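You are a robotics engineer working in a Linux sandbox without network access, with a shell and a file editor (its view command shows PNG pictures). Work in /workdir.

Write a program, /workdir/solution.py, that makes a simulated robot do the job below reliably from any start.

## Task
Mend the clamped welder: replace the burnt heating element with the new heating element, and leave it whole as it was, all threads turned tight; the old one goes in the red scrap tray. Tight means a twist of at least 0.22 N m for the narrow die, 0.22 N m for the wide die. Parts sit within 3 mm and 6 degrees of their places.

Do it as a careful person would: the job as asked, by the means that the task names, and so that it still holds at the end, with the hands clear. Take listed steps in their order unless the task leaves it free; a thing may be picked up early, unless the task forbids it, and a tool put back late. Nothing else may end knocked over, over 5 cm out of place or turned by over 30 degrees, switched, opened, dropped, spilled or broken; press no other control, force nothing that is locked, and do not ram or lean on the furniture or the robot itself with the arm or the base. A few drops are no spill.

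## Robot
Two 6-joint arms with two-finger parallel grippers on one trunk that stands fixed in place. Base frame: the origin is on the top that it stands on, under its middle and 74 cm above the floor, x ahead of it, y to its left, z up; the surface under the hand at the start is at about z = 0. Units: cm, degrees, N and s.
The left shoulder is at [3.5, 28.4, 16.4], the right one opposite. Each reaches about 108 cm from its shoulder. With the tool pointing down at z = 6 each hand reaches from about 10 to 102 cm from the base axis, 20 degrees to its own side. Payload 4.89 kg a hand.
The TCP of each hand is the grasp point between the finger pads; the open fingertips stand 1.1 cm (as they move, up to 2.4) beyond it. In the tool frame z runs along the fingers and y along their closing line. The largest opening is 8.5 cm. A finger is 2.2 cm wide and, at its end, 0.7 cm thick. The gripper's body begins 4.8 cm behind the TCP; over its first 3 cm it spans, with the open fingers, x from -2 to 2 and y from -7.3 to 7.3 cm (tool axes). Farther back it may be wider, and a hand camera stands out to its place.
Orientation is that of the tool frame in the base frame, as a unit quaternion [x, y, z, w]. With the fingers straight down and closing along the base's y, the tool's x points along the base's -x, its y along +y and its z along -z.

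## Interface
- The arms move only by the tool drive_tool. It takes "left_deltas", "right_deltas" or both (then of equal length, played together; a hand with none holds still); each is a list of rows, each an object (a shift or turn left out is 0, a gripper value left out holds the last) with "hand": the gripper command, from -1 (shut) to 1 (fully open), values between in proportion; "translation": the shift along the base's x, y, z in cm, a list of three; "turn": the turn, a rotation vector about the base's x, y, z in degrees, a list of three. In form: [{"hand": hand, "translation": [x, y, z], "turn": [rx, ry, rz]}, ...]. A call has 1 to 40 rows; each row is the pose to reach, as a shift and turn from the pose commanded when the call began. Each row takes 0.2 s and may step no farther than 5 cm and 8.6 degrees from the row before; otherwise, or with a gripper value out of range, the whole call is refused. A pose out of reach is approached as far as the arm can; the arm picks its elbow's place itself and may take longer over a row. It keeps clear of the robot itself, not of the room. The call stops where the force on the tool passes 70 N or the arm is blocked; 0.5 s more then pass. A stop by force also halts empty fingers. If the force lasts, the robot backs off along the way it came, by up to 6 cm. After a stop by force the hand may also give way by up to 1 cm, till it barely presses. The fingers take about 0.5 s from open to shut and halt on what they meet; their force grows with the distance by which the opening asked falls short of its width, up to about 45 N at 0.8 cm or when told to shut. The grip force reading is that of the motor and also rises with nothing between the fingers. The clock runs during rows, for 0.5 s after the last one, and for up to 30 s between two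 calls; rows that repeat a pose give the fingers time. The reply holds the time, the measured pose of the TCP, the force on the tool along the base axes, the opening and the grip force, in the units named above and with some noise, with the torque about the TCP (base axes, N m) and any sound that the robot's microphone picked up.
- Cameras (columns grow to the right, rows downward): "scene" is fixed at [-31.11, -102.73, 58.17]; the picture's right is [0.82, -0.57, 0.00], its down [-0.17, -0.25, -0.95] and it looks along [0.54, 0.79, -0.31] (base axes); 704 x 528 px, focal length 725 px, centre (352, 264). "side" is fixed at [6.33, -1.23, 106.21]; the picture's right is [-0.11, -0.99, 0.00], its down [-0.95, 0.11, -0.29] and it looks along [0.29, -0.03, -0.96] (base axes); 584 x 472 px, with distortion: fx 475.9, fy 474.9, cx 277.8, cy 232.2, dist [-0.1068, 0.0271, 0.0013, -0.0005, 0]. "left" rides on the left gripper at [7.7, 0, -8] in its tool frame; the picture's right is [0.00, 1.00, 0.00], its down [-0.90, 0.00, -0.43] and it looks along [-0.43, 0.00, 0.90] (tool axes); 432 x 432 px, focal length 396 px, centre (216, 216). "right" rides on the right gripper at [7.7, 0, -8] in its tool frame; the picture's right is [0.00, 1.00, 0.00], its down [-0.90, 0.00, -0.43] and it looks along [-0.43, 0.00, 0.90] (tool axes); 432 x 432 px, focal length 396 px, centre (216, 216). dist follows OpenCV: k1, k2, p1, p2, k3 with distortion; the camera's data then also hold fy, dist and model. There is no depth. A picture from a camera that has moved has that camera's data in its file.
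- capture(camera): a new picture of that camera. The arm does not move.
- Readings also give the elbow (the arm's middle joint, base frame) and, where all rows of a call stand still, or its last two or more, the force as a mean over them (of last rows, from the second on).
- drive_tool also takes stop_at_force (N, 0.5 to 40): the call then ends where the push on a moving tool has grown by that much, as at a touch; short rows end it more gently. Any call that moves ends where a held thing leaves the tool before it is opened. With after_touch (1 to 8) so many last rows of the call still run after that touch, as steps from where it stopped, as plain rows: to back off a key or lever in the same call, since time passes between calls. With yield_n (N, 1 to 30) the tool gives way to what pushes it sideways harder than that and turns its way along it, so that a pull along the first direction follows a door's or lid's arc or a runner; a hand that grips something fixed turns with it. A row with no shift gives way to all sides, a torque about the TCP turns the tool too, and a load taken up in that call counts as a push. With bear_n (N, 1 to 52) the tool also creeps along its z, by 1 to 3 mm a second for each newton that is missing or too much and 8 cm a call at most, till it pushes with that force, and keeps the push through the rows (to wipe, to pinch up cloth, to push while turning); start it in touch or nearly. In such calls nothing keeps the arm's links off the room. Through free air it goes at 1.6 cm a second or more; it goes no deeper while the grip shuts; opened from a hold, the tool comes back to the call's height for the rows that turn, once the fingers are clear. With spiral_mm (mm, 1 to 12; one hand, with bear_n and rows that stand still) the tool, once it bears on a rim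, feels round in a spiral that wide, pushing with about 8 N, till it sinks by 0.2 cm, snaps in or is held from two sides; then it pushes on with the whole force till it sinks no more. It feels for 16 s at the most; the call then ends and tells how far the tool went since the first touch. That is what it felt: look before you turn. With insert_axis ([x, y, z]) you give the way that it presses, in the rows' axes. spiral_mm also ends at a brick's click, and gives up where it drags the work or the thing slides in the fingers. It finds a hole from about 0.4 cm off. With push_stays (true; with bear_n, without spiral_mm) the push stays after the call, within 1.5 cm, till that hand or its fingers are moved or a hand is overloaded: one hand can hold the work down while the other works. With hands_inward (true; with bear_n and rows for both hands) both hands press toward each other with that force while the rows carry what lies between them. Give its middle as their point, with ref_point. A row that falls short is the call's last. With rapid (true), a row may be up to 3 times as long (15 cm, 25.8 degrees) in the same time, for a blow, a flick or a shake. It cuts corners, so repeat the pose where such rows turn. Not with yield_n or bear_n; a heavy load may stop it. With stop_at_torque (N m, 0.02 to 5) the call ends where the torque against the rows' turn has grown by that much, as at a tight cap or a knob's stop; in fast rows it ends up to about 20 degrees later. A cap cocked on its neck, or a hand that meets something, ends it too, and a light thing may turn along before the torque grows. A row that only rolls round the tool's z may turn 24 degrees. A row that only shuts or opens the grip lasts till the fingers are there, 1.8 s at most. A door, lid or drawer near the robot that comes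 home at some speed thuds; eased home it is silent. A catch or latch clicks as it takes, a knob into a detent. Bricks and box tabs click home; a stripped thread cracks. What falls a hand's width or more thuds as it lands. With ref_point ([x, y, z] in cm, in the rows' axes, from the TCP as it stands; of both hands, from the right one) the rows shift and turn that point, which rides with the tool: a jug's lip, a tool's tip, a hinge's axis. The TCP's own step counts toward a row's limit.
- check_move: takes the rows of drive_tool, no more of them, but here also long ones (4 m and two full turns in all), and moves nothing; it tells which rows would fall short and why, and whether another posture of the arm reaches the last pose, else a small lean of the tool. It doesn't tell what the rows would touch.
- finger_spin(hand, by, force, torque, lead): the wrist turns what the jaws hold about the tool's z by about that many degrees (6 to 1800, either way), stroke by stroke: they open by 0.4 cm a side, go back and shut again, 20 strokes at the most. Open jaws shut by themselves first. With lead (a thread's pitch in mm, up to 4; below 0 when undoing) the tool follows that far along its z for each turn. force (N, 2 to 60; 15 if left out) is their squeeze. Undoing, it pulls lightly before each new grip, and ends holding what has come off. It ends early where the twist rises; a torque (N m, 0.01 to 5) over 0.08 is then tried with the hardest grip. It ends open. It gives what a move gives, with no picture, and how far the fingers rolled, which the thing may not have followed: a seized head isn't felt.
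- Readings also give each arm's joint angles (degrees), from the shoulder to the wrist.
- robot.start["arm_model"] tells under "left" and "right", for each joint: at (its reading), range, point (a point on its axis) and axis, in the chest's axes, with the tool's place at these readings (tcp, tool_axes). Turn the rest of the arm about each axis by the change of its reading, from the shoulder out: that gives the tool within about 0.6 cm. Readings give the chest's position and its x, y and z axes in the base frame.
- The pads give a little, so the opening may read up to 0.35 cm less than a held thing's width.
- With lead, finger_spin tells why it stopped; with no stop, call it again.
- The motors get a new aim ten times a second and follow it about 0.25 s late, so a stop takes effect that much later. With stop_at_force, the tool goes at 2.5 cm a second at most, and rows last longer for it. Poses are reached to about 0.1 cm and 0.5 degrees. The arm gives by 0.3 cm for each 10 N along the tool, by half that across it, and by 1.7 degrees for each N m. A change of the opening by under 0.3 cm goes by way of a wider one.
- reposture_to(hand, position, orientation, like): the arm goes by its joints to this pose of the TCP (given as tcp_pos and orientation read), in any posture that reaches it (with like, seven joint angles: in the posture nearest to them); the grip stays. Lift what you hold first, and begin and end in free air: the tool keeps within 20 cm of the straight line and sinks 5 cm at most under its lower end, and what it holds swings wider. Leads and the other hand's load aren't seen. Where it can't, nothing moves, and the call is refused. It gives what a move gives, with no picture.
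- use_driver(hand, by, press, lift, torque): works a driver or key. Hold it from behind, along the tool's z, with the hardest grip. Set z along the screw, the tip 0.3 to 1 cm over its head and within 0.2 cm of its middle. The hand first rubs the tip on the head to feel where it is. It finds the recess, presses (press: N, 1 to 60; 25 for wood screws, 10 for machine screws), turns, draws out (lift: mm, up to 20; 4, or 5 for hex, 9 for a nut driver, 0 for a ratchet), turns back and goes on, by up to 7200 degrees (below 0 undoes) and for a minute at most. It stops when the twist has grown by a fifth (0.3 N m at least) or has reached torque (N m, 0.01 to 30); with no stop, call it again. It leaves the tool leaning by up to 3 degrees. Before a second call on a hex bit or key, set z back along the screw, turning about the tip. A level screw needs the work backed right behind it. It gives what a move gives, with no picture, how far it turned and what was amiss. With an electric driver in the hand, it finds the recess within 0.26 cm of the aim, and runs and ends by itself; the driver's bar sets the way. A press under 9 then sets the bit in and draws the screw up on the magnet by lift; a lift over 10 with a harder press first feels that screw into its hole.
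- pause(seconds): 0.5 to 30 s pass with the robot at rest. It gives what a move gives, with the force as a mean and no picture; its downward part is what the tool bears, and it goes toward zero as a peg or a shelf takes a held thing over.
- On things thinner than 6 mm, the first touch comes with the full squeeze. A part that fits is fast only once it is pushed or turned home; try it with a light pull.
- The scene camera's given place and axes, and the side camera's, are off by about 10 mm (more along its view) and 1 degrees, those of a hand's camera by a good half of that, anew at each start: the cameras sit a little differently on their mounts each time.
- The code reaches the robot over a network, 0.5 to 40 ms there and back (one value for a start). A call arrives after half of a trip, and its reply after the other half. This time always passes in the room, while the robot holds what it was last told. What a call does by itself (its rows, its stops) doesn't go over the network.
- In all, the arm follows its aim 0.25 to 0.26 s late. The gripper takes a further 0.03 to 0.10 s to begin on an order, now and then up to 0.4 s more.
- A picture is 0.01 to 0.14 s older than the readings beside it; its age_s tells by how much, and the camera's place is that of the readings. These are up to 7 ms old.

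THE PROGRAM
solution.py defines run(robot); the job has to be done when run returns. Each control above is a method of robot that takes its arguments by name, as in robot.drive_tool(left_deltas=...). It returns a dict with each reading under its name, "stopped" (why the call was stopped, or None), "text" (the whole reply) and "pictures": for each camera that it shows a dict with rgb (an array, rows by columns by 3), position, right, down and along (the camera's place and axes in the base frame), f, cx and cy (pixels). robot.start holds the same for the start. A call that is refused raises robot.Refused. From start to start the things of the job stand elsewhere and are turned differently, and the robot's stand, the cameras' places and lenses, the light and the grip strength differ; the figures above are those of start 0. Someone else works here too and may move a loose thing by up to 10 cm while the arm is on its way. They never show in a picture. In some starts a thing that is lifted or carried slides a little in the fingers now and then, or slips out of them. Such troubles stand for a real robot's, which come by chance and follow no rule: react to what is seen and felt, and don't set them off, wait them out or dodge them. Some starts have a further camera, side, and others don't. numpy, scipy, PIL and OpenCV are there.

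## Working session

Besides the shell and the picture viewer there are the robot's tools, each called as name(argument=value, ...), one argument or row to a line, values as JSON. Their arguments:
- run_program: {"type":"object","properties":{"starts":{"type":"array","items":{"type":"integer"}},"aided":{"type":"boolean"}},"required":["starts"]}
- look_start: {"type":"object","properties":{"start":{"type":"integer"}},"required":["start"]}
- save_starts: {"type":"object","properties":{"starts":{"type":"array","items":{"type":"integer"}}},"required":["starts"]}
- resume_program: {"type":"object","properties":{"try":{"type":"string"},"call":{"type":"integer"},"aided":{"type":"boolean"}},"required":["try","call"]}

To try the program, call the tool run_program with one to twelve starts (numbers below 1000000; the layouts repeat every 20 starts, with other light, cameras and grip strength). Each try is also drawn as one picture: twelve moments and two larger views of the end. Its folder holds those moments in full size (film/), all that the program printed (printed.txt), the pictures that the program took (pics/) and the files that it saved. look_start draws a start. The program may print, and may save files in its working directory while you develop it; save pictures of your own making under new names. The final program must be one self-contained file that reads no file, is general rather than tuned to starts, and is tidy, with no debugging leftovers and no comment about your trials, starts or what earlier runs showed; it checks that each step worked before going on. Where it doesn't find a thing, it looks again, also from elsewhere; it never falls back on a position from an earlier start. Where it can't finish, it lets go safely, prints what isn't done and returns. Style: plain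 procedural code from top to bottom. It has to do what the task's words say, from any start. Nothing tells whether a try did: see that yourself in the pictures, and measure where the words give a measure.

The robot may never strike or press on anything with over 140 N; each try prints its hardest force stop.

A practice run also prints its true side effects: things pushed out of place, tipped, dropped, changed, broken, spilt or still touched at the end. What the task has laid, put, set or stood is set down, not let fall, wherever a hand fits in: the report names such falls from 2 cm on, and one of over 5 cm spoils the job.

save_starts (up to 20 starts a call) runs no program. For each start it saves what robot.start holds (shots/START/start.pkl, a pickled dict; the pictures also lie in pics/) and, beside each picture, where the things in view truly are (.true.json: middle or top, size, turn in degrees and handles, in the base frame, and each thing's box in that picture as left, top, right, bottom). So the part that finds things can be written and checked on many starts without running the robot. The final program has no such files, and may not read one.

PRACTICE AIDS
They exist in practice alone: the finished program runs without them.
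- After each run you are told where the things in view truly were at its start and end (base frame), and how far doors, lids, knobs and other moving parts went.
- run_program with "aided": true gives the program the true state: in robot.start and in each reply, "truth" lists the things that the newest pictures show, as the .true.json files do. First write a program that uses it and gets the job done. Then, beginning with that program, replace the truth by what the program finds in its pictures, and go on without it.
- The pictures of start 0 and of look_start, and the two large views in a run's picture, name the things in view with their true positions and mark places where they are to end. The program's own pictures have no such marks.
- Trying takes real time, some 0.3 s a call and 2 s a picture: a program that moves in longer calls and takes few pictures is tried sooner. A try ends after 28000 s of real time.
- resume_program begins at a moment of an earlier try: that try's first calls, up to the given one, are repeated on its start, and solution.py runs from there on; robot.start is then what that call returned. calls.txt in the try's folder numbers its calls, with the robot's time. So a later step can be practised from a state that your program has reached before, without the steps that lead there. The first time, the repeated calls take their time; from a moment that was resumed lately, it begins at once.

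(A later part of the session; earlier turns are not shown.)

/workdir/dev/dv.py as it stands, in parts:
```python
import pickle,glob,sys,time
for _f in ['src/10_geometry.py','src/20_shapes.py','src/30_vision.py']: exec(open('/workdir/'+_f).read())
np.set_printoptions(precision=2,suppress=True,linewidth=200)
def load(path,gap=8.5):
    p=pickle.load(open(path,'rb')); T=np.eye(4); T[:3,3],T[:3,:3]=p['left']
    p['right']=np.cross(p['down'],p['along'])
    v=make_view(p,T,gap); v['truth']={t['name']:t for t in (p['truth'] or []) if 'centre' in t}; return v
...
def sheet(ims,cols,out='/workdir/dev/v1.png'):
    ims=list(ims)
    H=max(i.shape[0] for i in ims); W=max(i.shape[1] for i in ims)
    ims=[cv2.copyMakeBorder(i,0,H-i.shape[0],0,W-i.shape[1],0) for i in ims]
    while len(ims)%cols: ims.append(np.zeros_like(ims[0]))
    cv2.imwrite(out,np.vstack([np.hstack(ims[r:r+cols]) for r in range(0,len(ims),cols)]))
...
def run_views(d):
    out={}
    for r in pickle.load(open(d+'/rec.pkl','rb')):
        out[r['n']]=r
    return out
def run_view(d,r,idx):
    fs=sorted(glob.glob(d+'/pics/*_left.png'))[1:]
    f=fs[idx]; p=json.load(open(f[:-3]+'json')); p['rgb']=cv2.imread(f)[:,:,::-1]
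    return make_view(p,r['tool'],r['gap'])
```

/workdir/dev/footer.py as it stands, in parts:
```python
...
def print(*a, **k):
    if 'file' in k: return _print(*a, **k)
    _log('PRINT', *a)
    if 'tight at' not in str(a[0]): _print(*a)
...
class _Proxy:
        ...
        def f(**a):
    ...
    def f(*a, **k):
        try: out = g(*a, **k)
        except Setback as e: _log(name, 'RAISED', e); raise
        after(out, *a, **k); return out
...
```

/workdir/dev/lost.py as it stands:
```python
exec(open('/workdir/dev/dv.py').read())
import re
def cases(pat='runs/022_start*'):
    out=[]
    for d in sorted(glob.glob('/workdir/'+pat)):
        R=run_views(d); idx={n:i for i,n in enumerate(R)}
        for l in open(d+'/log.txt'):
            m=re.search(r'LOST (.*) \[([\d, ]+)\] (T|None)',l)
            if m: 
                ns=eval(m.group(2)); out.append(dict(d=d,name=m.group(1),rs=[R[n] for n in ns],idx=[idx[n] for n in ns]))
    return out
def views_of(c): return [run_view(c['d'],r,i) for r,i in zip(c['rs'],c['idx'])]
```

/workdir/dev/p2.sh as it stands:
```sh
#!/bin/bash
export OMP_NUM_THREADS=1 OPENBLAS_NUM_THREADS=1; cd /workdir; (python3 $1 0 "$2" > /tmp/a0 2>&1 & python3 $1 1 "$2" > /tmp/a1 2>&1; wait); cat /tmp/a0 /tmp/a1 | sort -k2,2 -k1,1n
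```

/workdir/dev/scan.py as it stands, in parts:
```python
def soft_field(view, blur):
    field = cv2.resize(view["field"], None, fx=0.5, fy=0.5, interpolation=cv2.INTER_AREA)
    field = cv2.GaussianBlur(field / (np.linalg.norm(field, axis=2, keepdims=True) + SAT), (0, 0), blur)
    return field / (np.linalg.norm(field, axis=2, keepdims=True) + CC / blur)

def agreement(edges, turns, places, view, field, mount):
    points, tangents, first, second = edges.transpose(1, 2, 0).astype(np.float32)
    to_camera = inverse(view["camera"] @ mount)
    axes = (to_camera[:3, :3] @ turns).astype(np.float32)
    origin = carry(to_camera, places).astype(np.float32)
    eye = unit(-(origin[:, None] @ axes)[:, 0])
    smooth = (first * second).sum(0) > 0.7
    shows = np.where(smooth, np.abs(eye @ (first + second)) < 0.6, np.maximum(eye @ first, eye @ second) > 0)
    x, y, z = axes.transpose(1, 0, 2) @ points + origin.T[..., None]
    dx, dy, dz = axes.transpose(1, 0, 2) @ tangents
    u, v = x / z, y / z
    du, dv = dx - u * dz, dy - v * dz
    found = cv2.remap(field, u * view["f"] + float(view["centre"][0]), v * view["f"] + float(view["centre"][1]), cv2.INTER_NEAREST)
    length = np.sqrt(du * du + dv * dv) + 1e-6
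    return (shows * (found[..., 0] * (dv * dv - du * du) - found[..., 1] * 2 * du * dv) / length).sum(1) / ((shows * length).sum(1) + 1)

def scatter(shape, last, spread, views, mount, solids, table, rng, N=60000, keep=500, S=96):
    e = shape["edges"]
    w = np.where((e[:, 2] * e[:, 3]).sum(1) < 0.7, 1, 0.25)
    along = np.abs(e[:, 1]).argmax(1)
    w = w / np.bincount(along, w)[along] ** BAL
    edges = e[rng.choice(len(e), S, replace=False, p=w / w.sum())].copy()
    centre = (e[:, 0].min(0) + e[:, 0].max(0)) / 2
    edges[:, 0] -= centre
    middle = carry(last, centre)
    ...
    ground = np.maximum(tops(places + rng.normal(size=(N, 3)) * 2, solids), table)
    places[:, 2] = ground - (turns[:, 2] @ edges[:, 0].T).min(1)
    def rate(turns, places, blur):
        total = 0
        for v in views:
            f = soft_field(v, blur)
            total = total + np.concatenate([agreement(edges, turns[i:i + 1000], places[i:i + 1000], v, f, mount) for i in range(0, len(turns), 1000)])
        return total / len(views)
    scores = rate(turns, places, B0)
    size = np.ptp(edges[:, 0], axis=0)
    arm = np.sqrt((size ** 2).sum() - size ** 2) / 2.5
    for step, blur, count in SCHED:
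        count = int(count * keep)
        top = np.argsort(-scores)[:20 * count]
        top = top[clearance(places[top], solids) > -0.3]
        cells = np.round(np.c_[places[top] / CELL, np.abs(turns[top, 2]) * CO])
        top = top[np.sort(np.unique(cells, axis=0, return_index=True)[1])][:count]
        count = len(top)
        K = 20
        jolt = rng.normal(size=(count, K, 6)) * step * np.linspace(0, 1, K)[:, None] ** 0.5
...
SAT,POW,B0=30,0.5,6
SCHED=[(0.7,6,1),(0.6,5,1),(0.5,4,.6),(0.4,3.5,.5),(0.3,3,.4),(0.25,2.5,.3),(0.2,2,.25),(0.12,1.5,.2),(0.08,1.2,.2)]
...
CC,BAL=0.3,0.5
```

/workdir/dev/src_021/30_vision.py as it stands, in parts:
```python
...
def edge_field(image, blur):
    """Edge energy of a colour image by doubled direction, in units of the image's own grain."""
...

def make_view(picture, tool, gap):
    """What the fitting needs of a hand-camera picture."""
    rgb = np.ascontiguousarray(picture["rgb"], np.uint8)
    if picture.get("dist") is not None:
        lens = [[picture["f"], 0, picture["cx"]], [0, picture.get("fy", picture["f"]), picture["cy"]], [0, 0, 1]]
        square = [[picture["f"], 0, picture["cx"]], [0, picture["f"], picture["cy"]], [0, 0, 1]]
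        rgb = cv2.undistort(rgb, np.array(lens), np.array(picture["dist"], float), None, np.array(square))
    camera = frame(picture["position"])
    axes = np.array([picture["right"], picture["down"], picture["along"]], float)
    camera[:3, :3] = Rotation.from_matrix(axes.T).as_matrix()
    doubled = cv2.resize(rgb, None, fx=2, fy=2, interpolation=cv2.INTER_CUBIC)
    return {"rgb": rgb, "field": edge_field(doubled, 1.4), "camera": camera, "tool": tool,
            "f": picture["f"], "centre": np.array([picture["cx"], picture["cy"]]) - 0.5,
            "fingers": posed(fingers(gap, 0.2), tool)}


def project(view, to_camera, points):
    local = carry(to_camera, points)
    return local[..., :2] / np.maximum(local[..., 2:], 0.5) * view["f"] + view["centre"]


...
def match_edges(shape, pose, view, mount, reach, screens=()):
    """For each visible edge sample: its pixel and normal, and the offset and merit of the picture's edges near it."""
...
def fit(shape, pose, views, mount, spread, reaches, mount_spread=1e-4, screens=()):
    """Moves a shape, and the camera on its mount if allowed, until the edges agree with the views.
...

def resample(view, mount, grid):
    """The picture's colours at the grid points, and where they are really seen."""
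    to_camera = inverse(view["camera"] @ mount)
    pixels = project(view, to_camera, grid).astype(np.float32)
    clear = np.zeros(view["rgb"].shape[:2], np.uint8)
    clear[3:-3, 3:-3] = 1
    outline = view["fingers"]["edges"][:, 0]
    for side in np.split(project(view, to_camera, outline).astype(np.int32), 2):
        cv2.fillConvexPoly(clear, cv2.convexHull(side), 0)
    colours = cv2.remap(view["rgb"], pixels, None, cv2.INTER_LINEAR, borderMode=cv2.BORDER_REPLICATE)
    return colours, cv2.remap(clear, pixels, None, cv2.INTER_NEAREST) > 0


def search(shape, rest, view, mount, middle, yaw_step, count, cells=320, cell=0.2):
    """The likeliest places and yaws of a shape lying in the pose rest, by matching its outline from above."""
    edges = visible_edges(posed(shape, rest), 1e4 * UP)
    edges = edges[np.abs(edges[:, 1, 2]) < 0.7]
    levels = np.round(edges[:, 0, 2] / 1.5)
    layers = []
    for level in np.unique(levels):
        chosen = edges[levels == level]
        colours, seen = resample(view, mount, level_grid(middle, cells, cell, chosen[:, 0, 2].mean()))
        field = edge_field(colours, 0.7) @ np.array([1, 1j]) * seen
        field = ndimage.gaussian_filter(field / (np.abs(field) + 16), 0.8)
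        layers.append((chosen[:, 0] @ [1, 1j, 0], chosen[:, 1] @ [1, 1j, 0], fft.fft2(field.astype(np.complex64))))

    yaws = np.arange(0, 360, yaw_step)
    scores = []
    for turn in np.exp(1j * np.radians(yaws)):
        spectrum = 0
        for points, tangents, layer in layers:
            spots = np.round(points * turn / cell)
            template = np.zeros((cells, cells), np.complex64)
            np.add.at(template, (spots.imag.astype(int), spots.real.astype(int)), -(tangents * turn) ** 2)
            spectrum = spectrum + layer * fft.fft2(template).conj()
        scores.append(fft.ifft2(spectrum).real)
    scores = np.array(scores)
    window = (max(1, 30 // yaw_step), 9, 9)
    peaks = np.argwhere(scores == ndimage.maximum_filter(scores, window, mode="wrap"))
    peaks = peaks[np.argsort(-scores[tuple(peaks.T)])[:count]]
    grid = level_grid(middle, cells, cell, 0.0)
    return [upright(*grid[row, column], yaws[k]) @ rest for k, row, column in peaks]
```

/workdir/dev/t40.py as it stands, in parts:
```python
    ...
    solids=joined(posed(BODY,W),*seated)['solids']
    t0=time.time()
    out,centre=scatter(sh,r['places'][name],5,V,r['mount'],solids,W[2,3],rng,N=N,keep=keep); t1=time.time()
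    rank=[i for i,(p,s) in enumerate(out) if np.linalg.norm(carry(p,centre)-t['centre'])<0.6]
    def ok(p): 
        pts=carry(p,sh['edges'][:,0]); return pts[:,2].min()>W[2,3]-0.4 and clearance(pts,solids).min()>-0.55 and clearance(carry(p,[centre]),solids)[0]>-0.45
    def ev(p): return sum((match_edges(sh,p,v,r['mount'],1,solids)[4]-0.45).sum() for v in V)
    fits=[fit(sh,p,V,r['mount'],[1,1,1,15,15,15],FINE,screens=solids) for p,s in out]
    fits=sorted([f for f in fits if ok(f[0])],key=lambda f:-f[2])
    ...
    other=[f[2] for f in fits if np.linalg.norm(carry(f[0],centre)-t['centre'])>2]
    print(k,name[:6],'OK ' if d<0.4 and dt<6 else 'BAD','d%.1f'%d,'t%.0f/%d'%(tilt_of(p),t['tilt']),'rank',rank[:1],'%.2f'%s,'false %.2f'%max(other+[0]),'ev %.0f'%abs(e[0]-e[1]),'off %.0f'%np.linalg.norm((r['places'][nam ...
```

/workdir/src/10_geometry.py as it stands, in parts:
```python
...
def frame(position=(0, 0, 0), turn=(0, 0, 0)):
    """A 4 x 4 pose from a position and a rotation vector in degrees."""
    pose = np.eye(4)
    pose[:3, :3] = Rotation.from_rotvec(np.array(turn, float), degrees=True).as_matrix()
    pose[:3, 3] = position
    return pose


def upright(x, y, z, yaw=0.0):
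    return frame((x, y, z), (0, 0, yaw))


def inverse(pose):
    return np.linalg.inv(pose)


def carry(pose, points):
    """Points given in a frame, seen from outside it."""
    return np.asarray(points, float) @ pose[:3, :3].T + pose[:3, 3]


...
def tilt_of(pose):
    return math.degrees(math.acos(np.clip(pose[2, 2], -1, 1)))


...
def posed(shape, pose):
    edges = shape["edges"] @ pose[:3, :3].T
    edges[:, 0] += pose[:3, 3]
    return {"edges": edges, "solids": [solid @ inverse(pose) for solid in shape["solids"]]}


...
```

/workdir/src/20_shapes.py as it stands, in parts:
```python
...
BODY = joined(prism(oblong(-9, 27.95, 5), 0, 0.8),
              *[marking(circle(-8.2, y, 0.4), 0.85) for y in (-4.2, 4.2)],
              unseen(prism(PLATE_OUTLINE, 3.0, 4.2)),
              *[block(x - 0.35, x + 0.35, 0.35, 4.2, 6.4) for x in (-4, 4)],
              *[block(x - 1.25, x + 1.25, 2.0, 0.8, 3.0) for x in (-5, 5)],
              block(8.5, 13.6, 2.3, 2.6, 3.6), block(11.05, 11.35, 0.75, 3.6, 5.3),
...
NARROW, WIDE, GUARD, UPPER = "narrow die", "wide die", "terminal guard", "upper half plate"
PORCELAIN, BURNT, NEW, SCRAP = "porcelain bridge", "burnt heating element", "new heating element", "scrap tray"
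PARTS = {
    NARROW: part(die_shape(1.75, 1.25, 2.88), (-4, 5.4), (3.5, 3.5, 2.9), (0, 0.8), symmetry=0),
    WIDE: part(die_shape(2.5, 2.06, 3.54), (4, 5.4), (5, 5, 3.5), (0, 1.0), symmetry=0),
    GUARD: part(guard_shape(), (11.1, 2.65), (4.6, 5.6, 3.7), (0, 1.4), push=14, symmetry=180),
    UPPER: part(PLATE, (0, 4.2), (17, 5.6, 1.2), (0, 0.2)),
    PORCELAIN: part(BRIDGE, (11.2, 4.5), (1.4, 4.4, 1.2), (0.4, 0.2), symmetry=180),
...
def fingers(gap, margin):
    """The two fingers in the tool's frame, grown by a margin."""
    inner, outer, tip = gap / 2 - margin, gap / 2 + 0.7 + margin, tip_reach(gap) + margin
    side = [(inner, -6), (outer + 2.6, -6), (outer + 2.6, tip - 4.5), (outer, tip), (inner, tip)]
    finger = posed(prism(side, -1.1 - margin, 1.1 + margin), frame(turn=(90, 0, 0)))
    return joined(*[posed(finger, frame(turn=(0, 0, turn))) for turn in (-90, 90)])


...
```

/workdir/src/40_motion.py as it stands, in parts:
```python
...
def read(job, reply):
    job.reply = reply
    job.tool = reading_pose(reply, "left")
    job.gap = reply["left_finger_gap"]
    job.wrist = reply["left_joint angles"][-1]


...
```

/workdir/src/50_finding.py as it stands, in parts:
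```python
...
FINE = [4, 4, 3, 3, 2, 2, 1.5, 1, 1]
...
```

```bash
cd /workdir; cat > dev/t45.py <<'E'
exec(open('/workdir/dev/lost.py').read()); exec(open('/workdir/dev/scan.py').read())
C=cases(); T={**pickle.load(open('dev/true0.pkl','rb')),**pickle.load(open('dev/true1.pkl','rb'))}
SAT=60;CC=0.1
ims=[]
for k in (30,36,60,13,37,54):
    c=C[k]; V=views_of(c); r=c['rs'][-1]; p=T[k]; e=PARTS[c['name']].shape['edges']
    print(k,[np.array([agreement(e,p[None,:3,:3],p[None,:3,3],v,soft_field(v,b),r['mount'])[0] for v in V]) for b in (6,3,1.2)])
    if k in (30,36,37,13):
        v=V[0]; f=soft_field(v,6); hsv=np.dstack([(np.degrees(np.arctan2(f[...,1],f[...,0]))%360)/2,np.full(f.shape[:2],255),np.linalg.norm(f,axis=2)*255]).astype(np.uint8)
        ims+=[v['rgb'][:,:,::-1],cv2.cvtColor(hsv,cv2.COLOR_HSV2BGR)]
sheet(ims,4)
E
python3 dev/t45.py
```

```text
30 [array([0.49, 0.57, 0.76, 0.72], dtype=float32), array([0.54, 0.64, 0.78, 0.75], dtype=float32), array([0.54, 0.58, 0.71, 0.7 ], dtype=float32)]
36 [array([0.53, 0.65, 0.7 , 0.39], dtype=float32), array([0.6 , 0.66, 0.71, 0.5 ], dtype=float32), array([0.6 , 0.59, 0.63, 0.47], dtype=float32)]
60 [array([0.52, 0.62, 0.74, 0.32], dtype=float32), array([0.56, 0.72, 0.71, 0.34], dtype=float32), array([0.55, 0.67, 0.61, 0.33], dtype=float32)]
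13 [array([0.46, 0.65, 0.8 , 0.73], dtype=float32), array([0.49, 0.66, 0.75, 0.72], dtype=float32), array([0.49, 0.58, 0.63, 0.63], dtype=float32)]
37 [array([0.37, 0.38, 0.72, 0.71], dtype=float32), array([0.43, 0.41, 0.67, 0.72], dtype=float32), array([0.41, 0.37, 0.54, 0.63], dtype=float32)]
54 [array([0.6 , 0.74, 0.74, 0.79], dtype=float32), array([0.59, 0.79, 0.72, 0.81], dtype=float32), array([0.54, 0.72, 0.63, 0.74], dtype=float32)]
```

View /workdir/dev/v1.png

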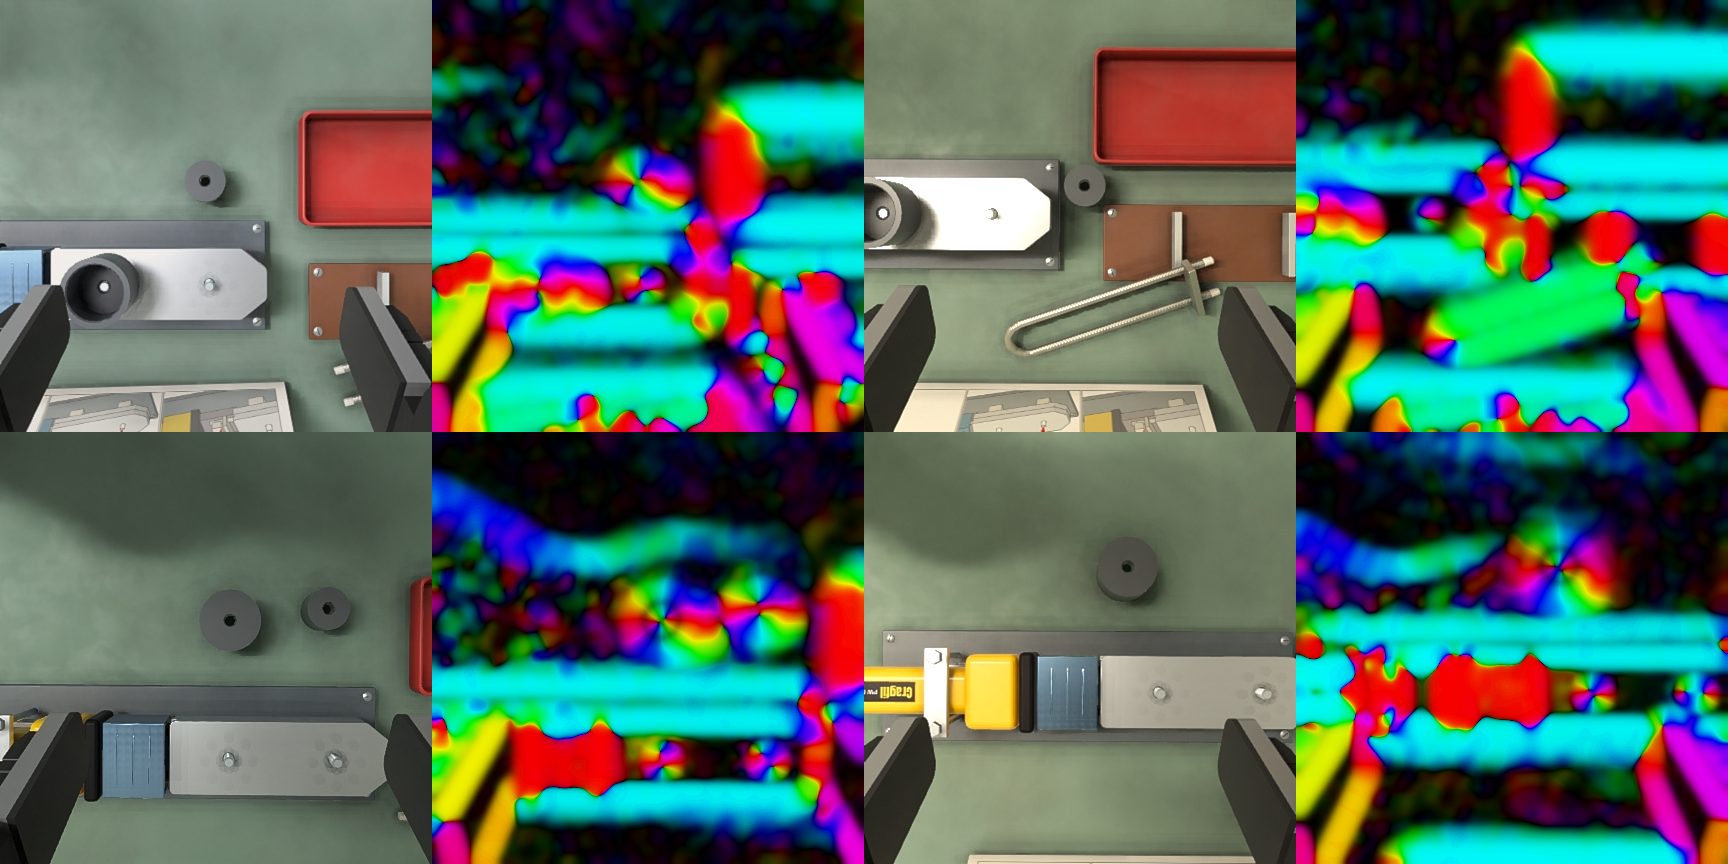

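```bash
cd /workdir; cat > dev/t46.py <<'E'
exec(open('/workdir/dev/lost.py').read()); exec(open('/workdir/dev/scan.py').read())
cv2.setNumThreads(1)
C=cases(); FINE = [4, 4, 3, 3, 2, 2, 1.5, 1, 1]
TW={NARROW:frame((0,0,2.88),(180,0,0)),WIDE:frame((0,0,3.54),(180,0,0)),UPPER:frame((0,0,1.2),(180,0,0)),PORCELAIN:frame((-.6,0,.6),(0,90,0)),BURNT:frame((0,0,.58),(180,0,0)),GUARD:frame((0,0,3.6),(180,0,0))}
T={**pickle.load(open('dev/true0.pkl','rb')),**pickle.load(open('dev/true1.pkl','rb'))}
res={}
for k in range(int(sys.argv[1]),len(C),2):
    c=C[k]; name=c['name']; r=c['rs'][-1]; t=r['truth'].get(name)
    if not t or k in (24,25,55): continue
    V=views_of(c); W=r['welder']; sh=PARTS[name].shape; e=sh['edges']; centre=(e[:,0].min(0)+e[:,0].max(0))/2
    solids=posed(BODY,W)['solids']
    def ev(p): return sum((match_edges(sh,p,v,r['mount'],1,solids)[4]-0.45).sum() for v in V)
    starts=[T[k],T[k]@TW[name]]
    if k in (11,29,41,47,59,65,42):
        starts=[]
        for a in range(0,360,15):
            for b in range(-40,41,8):
                for y in ((0,180) if k!=42 else (0,90)):
                    p=upright(0,0,0,t['yaw']+y)@frame(turn=(0,b,0))@frame(turn=(a,0,0))
                    if abs(tilt_of(p)-t['tilt'])<9: starts.append(frame(t['centre'])@p@frame(-centre))
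    fits=[fit(sh,p,V,r['mount'],[1,1,1,15,15,15],FINE,screens=solids) for p in starts]
    p,_,s=max(fits,key=lambda f:ev(f[0])); res[k]=p
    if k in (11,29,41,47,59,65,42): print(k,name,'%.2f'%s,tilt_of(p),t['tilt'],carry(p,centre)-t['centre'])
pickle.dump(res,open('/workdir/dev/tru%s.pkl'%sys.argv[1],'wb'))
E
dev/p2.sh dev/t46.py
cat > dev/t47.py <<'E'
exec(open('/workdir/dev/lost.py').read())
C=cases(); T={**pickle.load(open('dev/tru0.pkl','rb')),**pickle.load(open('dev/tru1.pkl','rb'))}
def feat(c): 
    l=np.log(c.astype(float)+8); return np.stack([l[...,0]-l[...,1],l[...,2]-l[...,1],l[...,1]],-1)
rows={}
for k,p in T.items():
    c=C[k]; V=views_of(c); r=c['rs'][-1]; e=PARTS[c['name']].shape['edges']; pts=e[:,0]-(0.14 if c['name']==BURNT else 0.22)*(e[:,2]+e[:,3])
    tab=np.median([np.median(feat(v['rgb']).reshape(-1,3),0) for v in V],0)
    F=[]
    for v in V:
        col,seen=resample(v,r['mount'],carry(p,pts)[None]); F.append(feat(col[seen])-tab)
    F=np.concatenate(F); rows.setdefault(c['name'],[]).append(np.r_[np.percentile(F,[20,50,80],axis=0).T.ravel(),tab])
for n,R in rows.items():
    R=np.array(R); print(n,'\n mean',R.mean(0),'\n std ',R.std(0))
E
python3 dev/t47.py
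```

```text
11 burnt heating element 0.77 29.65563818607513 30 [ 0.02 -0.21  0.09]
29 burnt heating element 0.71 67.30943315805025 67 [-0.14 -0.05  0.02]
41 burnt heating element 0.81 41.072783651845384 41 [-0.13 -0.1   0.07]
47 burnt heating element 0.74 74.2908329579984 74 [-0.07 -0.06 -0.04]
59 burnt heating element 0.77 71.67112064124352 72 [-0.09  0.04  0.02]
65 burnt heating element 0.70 136.25115168916236 136 [-0.11 -0.21 -0.03]
42 narrow die 0.78 168.49017255757187 169 [ 0.1   0.1  -0.02]
narrow die 
 mean [ 0.04  0.07  0.08  0.09  0.11  0.12 -0.46 -0.22 -0.07 -0.1  -0.13  4.81] 
 std  [0.03 0.03 0.03 0.01 0.01 0.01 0.21 0.17 0.15 0.04 0.04 0.13]
terminal guard 
 mean [-0.14 -0.09 -0.04  0.08  0.17  0.24 -0.64 -0.35 -0.02 -0.13 -0.13  4.86] 
 std  [0.02 0.01 0.01 0.04 0.06 0.05 0.15 0.15 0.15 0.03 0.04 0.11]
porcelain bridge 
 mean [ 0.11  0.13  0.14  0.05  0.07  0.09  0.26  0.47  0.54 -0.12 -0.12  4.9 ] 
 std  [0.03 0.02 0.02 0.03 0.04 0.04 0.24 0.16 0.12 0.03 0.04 0.11]
wide die 
 mean [ 0.05  0.07  0.09  0.08  0.11  0.12 -0.67 -0.36 -0.15 -0.12 -0.12  4.8 ] 
 std  [0.03 0.03 0.03 0.01 0.01 0.01 0.28 0.14 0.1  0.02 0.04 0.13]
upper half plate 
 mean [ 0.08  0.1   0.12  0.08  0.1   0.12  0.12  0.29  0.52 -0.12 -0.13  4.81] 
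 std  [0.02 0.02 0.02 0.01 0.01 0.03 0.22 0.21 0.23 0.03 0.04 0.15]
burnt heating element 
 mean [ 0.13  0.17  0.2  -0.    0.03  0.08 -1.14 -1.02 -0.78 -0.06 -0.12  4.79] 
 std  [0.04 0.02 0.02 0.01 0.02 0.03 0.08 0.09 0.24 0.04 0.04 0.15]
```

```bash
cd /workdir; python3 - <<'E'
s=open('dev/scan.py').read()
s=s.replace('''def soft_field(view, blur):
    field = cv2.resize(view["field"], None, fx=0.5, fy=0.5, interpolation=cv2.INTER_AREA)
    field = cv2.GaussianBlur(field / (np.linalg.norm(field, axis=2, keepdims=True) + SAT), (0, 0), blur)''','''def feat(c):
    l=np.log(c.astype(np.float32)+8); return np.stack([l[...,0]-l[...,1],l[...,2]-l[...,1],l[...,1]],-1)
TINT={NARROW:(0.07,0.11,-0.3),WIDE:(0.07,0.11,-0.3),GUARD:(-0.09,0.17,-0.2),PORCELAIN:(0.13,0.07,0.45),UPPER:(0.1,0.1,0.3),BURNT:(0.17,0.03,-1.0)}
def likeness(view,name,tab):
    sig=(0.06,0.08,0.5) if name==GUARD else (0.05,0.05,SL)
    return np.exp(-0.5*(((feat(cv2.blur(view['rgb'],(3,3)))-tab-TINT[name])/sig)**2).sum(2)).astype(np.float32)
def soft_field(view, blur):
    field = cv2.resize(view["field"], None, fx=0.5, fy=0.5, interpolation=cv2.INTER_AREA)
    field = cv2.GaussianBlur(view['gate'][...,None] * field / (np.linalg.norm(field, axis=2, keepdims=True) + SAT), (0, 0), blur)''')
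s=s.replace("scores = rate(turns, places, B0)","big = 1 + BIG * (np.ptp(edges[:, 0, 0]) > 10)\n    scores = rate(turns, places, B0 * big)").replace("for step, blur, count in SCHED:","for step, blur, count in [(1.0,10,1),(0.8,8,1),(0.7,7,1)] * int(big > 1) + SCHED:")
s+='SL,BIG=0.35,1\nSAT,CC=16,0.3\n'
open('dev/scan.py','w').write(s)
s=open('dev/t40.py').read()
s=s.replace("    t0=time.time()\n","""    t0=time.time()
    if k in (24,25,55): continue
    tab=np.median([np.median(feat(v['rgb']).reshape(-1,3),0) for v in V],0)
    for v in V: v['like']=likeness(v,name,tab); v['gate']=cv2.dilate(cv2.erode(v['like'],np.ones((3,3))),np.ones((9,9)))
    inner=sh['edges'][:,0]-(0.14 if name==BURNT else 0.22)*(sh['edges'][:,2]+sh['edges'][:,3])
    def col(p): return np.mean([cv2.remap(v['like'],project(v,inverse(v['camera']@r['mount'])@p,inner[None]).astype(np.float32),None,0).mean() for v in V])
""").replace("'ev %.0f'%abs(e[0]-e[1])","'col %.2f'%col(p)")
open('dev/t40.py','w').write(s)
E
for o in "CC=0.3"; do dev/p2.sh dev/t40.py "N=150000;keep=800;$o" > /tmp/o; echo $o; grep -c OK /tmp/o; grep -v OK /tmp/o | cut -c1-70; done; grep OK /tmp/o | awk '{for(i=1;i<=NF;i++) if($i=="col") a[$2]=a[$2] " " $(i+1)} END{for(k in a) print k,a[k]}'
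```

```text
CC=0.3
39
23 burnt  BAD d0.5 t176/1 rank [] 0.68 false 0.46 col 0.30 off 5 6+3s
47 burnt  BAD d0.4 t84/74 rank [6] 0.50 false 0.34 col 0.19 off 6 4+2s
59 burnt  BAD d0.5 t82/72 rank [3] 0.53 false 0.30 col 0.33 off 5 5+2s
65 burnt  BAD d3.4 t88/136 rank [] 0.40 false 0.40 col 0.31 off 5 4+2s
0 narrow BAD d17.3 t80/90 rank [] 0.39 false 0.39 col 0.36 off 15 6+2s
6 narrow BAD d8.7 t86/180 rank [] 0.44 false 0.47 col 0.10 off 3 7+2s
12 narrow die none
18 narrow BAD d7.5 t95/90 rank [] 0.47 false 0.40 col 0.59 off 12 6+1s
30 narrow die none
36 narrow BAD d15.7 t97/180 rank [] 0.44 false 0.44 col 0.12 off 2 5+1
42 narrow BAD d12.3 t97/169 rank [] 0.51 false 0.51 col 0.12 off 3 5+1
48 narrow BAD d16.7 t84/170 rank [] 0.40 false 0.40 col 0.15 off 1 3+1
60 narrow die none
46 porcel BAD d0.2 t169/180 rank [0] 0.77 false 0.60 col 0.61 off 9 3+
58 porcel BAD d18.7 t102/90 rank [] 0.80 false 0.80 col 0.30 off 4 3+1
64 porcel BAD d0.2 t87/48 rank [0] 0.63 false 0.43 col 0.63 off 5 3+1s
9 upper half plate none
45 upper  BAD d6.7 t84/121 rank [] 0.41 false 0.41 col 0.28 off 1 4+2s
1 wide d BAD d8.0 t77/180 rank [] 0.34 false 0.34 col 0.37 off 2 6+2s
13 wide d BAD d11.0 t102/180 rank [] 0.41 false 0.41 col 0.07 off 1 6+
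49 wide d BAD d3.5 t94/90 rank [] 0.66 false 0.66 col 0.20 off 11 4+1s
porcel  0.65 0.69 0.74 0.69 0.56 0.35 0.61
narrow  0.47
termin  0.44 0.33 0.36 0.36 0.36 0.36 0.31 0.35 0.42 0.43 0.44
upper  0.86 0.66 0.51 0.66 0.56 0.60 0.59 0.84
wide  0.50 0.64 0.45 0.64 0.26 0.61
burnt  0.45 0.47 0.45 0.55 0.63 0.29
```

```bash
cd /workdir; python3 - <<'E'
s=open('dev/scan.py').read()
a=s.index("    length = np.sqrt(du"); b=s.index("def scatter")
s=s[:a]+'''    found = found.view(np.complex64)[..., 0]
    length = np.sqrt(du * du + dv * dv) + 1e-6
    wanted = ((dv + 1j * du) / length) ** 2
    weights = shows * length
    weights /= weights.sum(1, keepdims=True) + 1
    found *= weights
    return ((found * wanted).sum(1) - ZM * found.sum(1) * (weights * wanted).sum(1)).real

'''+s[b:]+"ZM=1\nGATE=1\n"
s=s.replace("view['gate'][...,None] *","view['gate'][...,None]**GATE *")
open('dev/scan.py','w').write(s)
E
for o in "CC=0.3" "GATE=0;SAT=30"; do dev/p2.sh dev/t40.py "N=150000;keep=800;$o" > /tmp/o; echo $o; grep -c OK /tmp/o; grep -v OK /tmp/o | cut -c1-90; done
```

```text
CC=0.3
55
<string>:30: RuntimeWarning: invalid value encountered in multiply
<string>:30: RuntimeWarning: invalid value encountered in multiply
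29 burnt  BAD d1.4 t113/67 rank [] 0.44 false 0.13 col 0.39 off 4 7+3s
65 burnt  BAD d7.6 t3/136 rank [] 0.27 false 0.28 col 0.02 off 5 5+3s
0 narrow BAD d0.4 t69/90 rank [] 0.27 false 0.25 col 0.69 off 15 5+1s
46 porcel BAD d0.4 t151/180 rank [0] 0.72 false 0.58 col 0.57 off 9 4+1s
45 upper  BAD d6.5 t14/121 rank [] 0.46 false 0.44 col 0.44 off 1 7+3s
GATE=0;SAT=30
50
<string>:30: RuntimeWarning: invalid value encountered in multiply
<string>:30: RuntimeWarning: invalid value encountered in multiply
29 burnt  BAD d15.2 t172/67 rank [] 0.21 false 0.21 col 0.00 off 4 7+3s
47 burnt  BAD d5.7 t104/74 rank [] 0.42 false 0.42 col 0.00 off 6 8+3s
53 burnt  BAD d3.3 t24/1 rank [] 0.38 false 0.38 col 0.05 off 6 7+3s
65 burnt  BAD d15.7 t12/136 rank [] 0.33 false 0.33 col 0.01 off 5 6+3s
28 porcel BAD d7.9 t95/38 rank [] 0.45 false 0.45 col 0.08 off 10 4+1s
46 porcel BAD d13.5 t98/180 rank [] 0.56 false 0.56 col 0.12 off 9 5+1s
32 termin BAD d0.7 t3/90 rank [1] 0.50 false 0.39 col 0.26 off 5 6+2s
50 termin BAD d14.3 t171/90 rank [7] 0.41 false 0.48 col 0.00 off 10 5+3s
45 upper  BAD d7.1 t5/121 rank [] 0.42 false 0.42 col 0.36 off 1 7+4s
37 wide d BAD d12.9 t78/180 rank [0] 0.73 false 0.73 col 0.01 off 8 7+2s
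```

```bash
cd /workdir; python3 - <<'E'
def sub(f,a,b,n=1):
    s=open(f).read(); assert s.count(a)>=1,(f,a); open(f,'w').write(s.replace(a,b) if n==0 else s.replace(a,b,n))
v='src/30_vision.py'
sub(v,'''    return {"rgb": rgb, "field": edge_field(doubled, 1.4), "camera": camera, "tool": tool,
            "f": picture["f"], "centre": np.array([picture["cx"], picture["cy"]]) - 0.5,
            "fingers": posed(fingers(gap, 0.2), tool)}
''','''    view = {"rgb": rgb, "tints": tint_of(cv2.blur(rgb, (3, 3))), "field": edge_field(doubled, 1.4), "camera": camera,
            "f": picture["f"], "centre": np.array([picture["cx"], picture["cy"]]) - 0.5,
            "fingers": posed(fingers(gap, 0.2), tool), "open": np.pad(np.ones(np.array(rgb.shape[:2]) - 6, np.uint8), 3)}
    for finger in np.split(project(view, inverse(camera), view["fingers"]["edges"][:, 0]).astype(np.int32), 2):
        cv2.fillConvexPoly(view["open"], cv2.convexHull(finger), 0)
    return view
''')
sub(v,'''def make_view(''','''def tint_of(colours):
    """Redness, blueness and brightness, as logarithms."""
    return np.log(colours.astype(np.float32) + 8) @ np.array([[1, 0, 0], [-1, -1, 1], [0, 1, 0]], np.float32)


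def make_view(''')
s=open(v).read()
a=s.index('def resample('); b=s.index('def search(')
s=s[:a]+'''def resample(view, mount, grid, image):
    """An image of this view at the grid points, and where these are really seen."""
    pixels = project(view, inverse(view["camera"] @ mount), grid).astype(np.float32)
    values = cv2.remap(image, pixels, None, cv2.INTER_LINEAR, borderMode=cv2.BORDER_REPLICATE)
    return values, cv2.remap(view["open"], pixels, None, cv2.INTER_NEAREST) > 0


'''+s[b:]
s=s.replace("chosen[:, 0, 2].mean()))\n","chosen[:, 0, 2].mean()), view[\"rgb\"])\n")
open(v,'w').write(s)
E
cat > dev/t48.py <<'E'
exec(open('/workdir/dev/lost.py').read())
C=cases(); T={**pickle.load(open('dev/tru0.pkl','rb')),**pickle.load(open('dev/tru1.pkl','rb'))}
def inner(name):
    e=PARTS[name].shape['edges']; return (e[:,0]-0.15*(e[:,2]+e[:,3]))[None]
def tints(name,p,V,m):
    F=[]
    for v in V:
        c,s=resample(v,m,carry(p,inner(name)),v['tints']); F.append(c[s])
    return np.concatenate(F)
G={}; rows={}
for d in sorted(glob.glob('runs/022*')):
    R=list(run_views(d).values()); r=R[-1]
    if r['welder'] is None: continue
    V=[run_view(d,R[i],i) for i in range(11)]
    g=np.median(tints(WIDE,r['welder']@PARTS[WIDE].seat,V[3:],r['mount']),0); G['/workdir/'+d]=g
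    print(d[-2:],g,'table',np.median(V[1]['tints'].reshape(-1,3),0)-g)
    for n in (SCRAP,NEW):
        if n in r['places']: rows.setdefault(n,[]).append(np.percentile(tints(n,r['places'][n],V[:3],r['mount'])-g,[25,50,75],axis=0).T.ravel())
for k,p in T.items():
    c=C[k]; rows.setdefault(c['name'],[]).append(np.percentile(tints(c['name'],p,views_of(c),c['rs'][-1]['mount'])-G[c['d']],[25,50,75],axis=0).T.ravel())
for n,R in rows.items():
    R=np.array(R); print(n,len(R),'\n mean',R.mean(0),'\n std ',R.std(0))
E
python3 dev/t48.py
```

```text
60 [-0.04 -0.02  4.51] table [-0.09 -0.12  0.44]
61 [-0.01 -0.03  4.45] table [-0.1  -0.12  0.42]
62 [-0.05 -0.02  4.33] table [-0.09 -0.12  0.39]
63 [-0.06  0.01  4.41] table [-0.08 -0.11  0.51]
64 [-0.06 -0.    4.37] table [-0.09 -0.12  0.38]
65 [-0.03  0.02  4.64] table [-0.09 -0.12  0.34]
66 [ 0.01 -0.09  4.53] table [-0.06 -0.12  0.39]
68 [-0.11  0.04  4.43] table [-0.08 -0.11  0.38]
69 [-0.07  0.03  4.37] table [-0.07 -0.12  0.37]
70 [ 0.   -0.07  4.68] table [-0.08 -0.11  0.48]
71 [-0.02  0.    4.31] table [-0.09 -0.12  0.36]
scrap tray 11 
 mean [ 0.8   0.9   1.1  -0.11 -0.09 -0.08 -0.86 -0.3  -0.18] 
 std  [0.02 0.01 0.02 0.01 0.01 0.01 0.15 0.07 0.06]
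new heating element 11 
 mean [ 0.03  0.04  0.06 -0.1  -0.09 -0.07  0.55  0.65  0.75] 
 std  [0.01 0.01 0.01 0.03 0.03 0.04 0.09 0.08 0.09]
narrow die 10 
 mean [-0.02 -0.    0.01 -0.02 -0.01  0.   -0.06  0.12  0.25] 
 std  [0.02 0.01 0.01 0.01 0.01 0.01 0.2  0.15 0.14]
terminal guard 11 
 mean [-0.2  -0.17 -0.15 -0.01  0.06  0.1  -0.12  0.12  0.38] 
 std  [0.02 0.01 0.01 0.04 0.05 0.04 0.18 0.16 0.17]
porcelain bridge 10 
 mean [ 0.03  0.04  0.05 -0.06 -0.04 -0.03  0.68  0.87  0.94] 
 std  [0.03 0.03 0.02 0.03 0.04 0.04 0.22 0.15 0.12]
wide die 9 
 mean [-0.03 -0.01  0.   -0.03 -0.01  0.   -0.22  0.03  0.18] 
 std  [0.01 0.01 0.   0.01 0.01 0.01 0.18 0.1  0.09]
upper half plate 10 
 mean [ 0.    0.01  0.03 -0.03 -0.02 -0.    0.48  0.61  0.82] 
 std  [0.02 0.01 0.01 0.01 0.01 0.02 0.18 0.17 0.21]
burnt heating element 10 
 mean [ 0.11  0.15  0.17 -0.1  -0.08 -0.04 -0.82 -0.72 -0.57] 
 std  [0.02 0.02 0.01 0.01 0.02 0.03 0.09 0.11 0.18]
```

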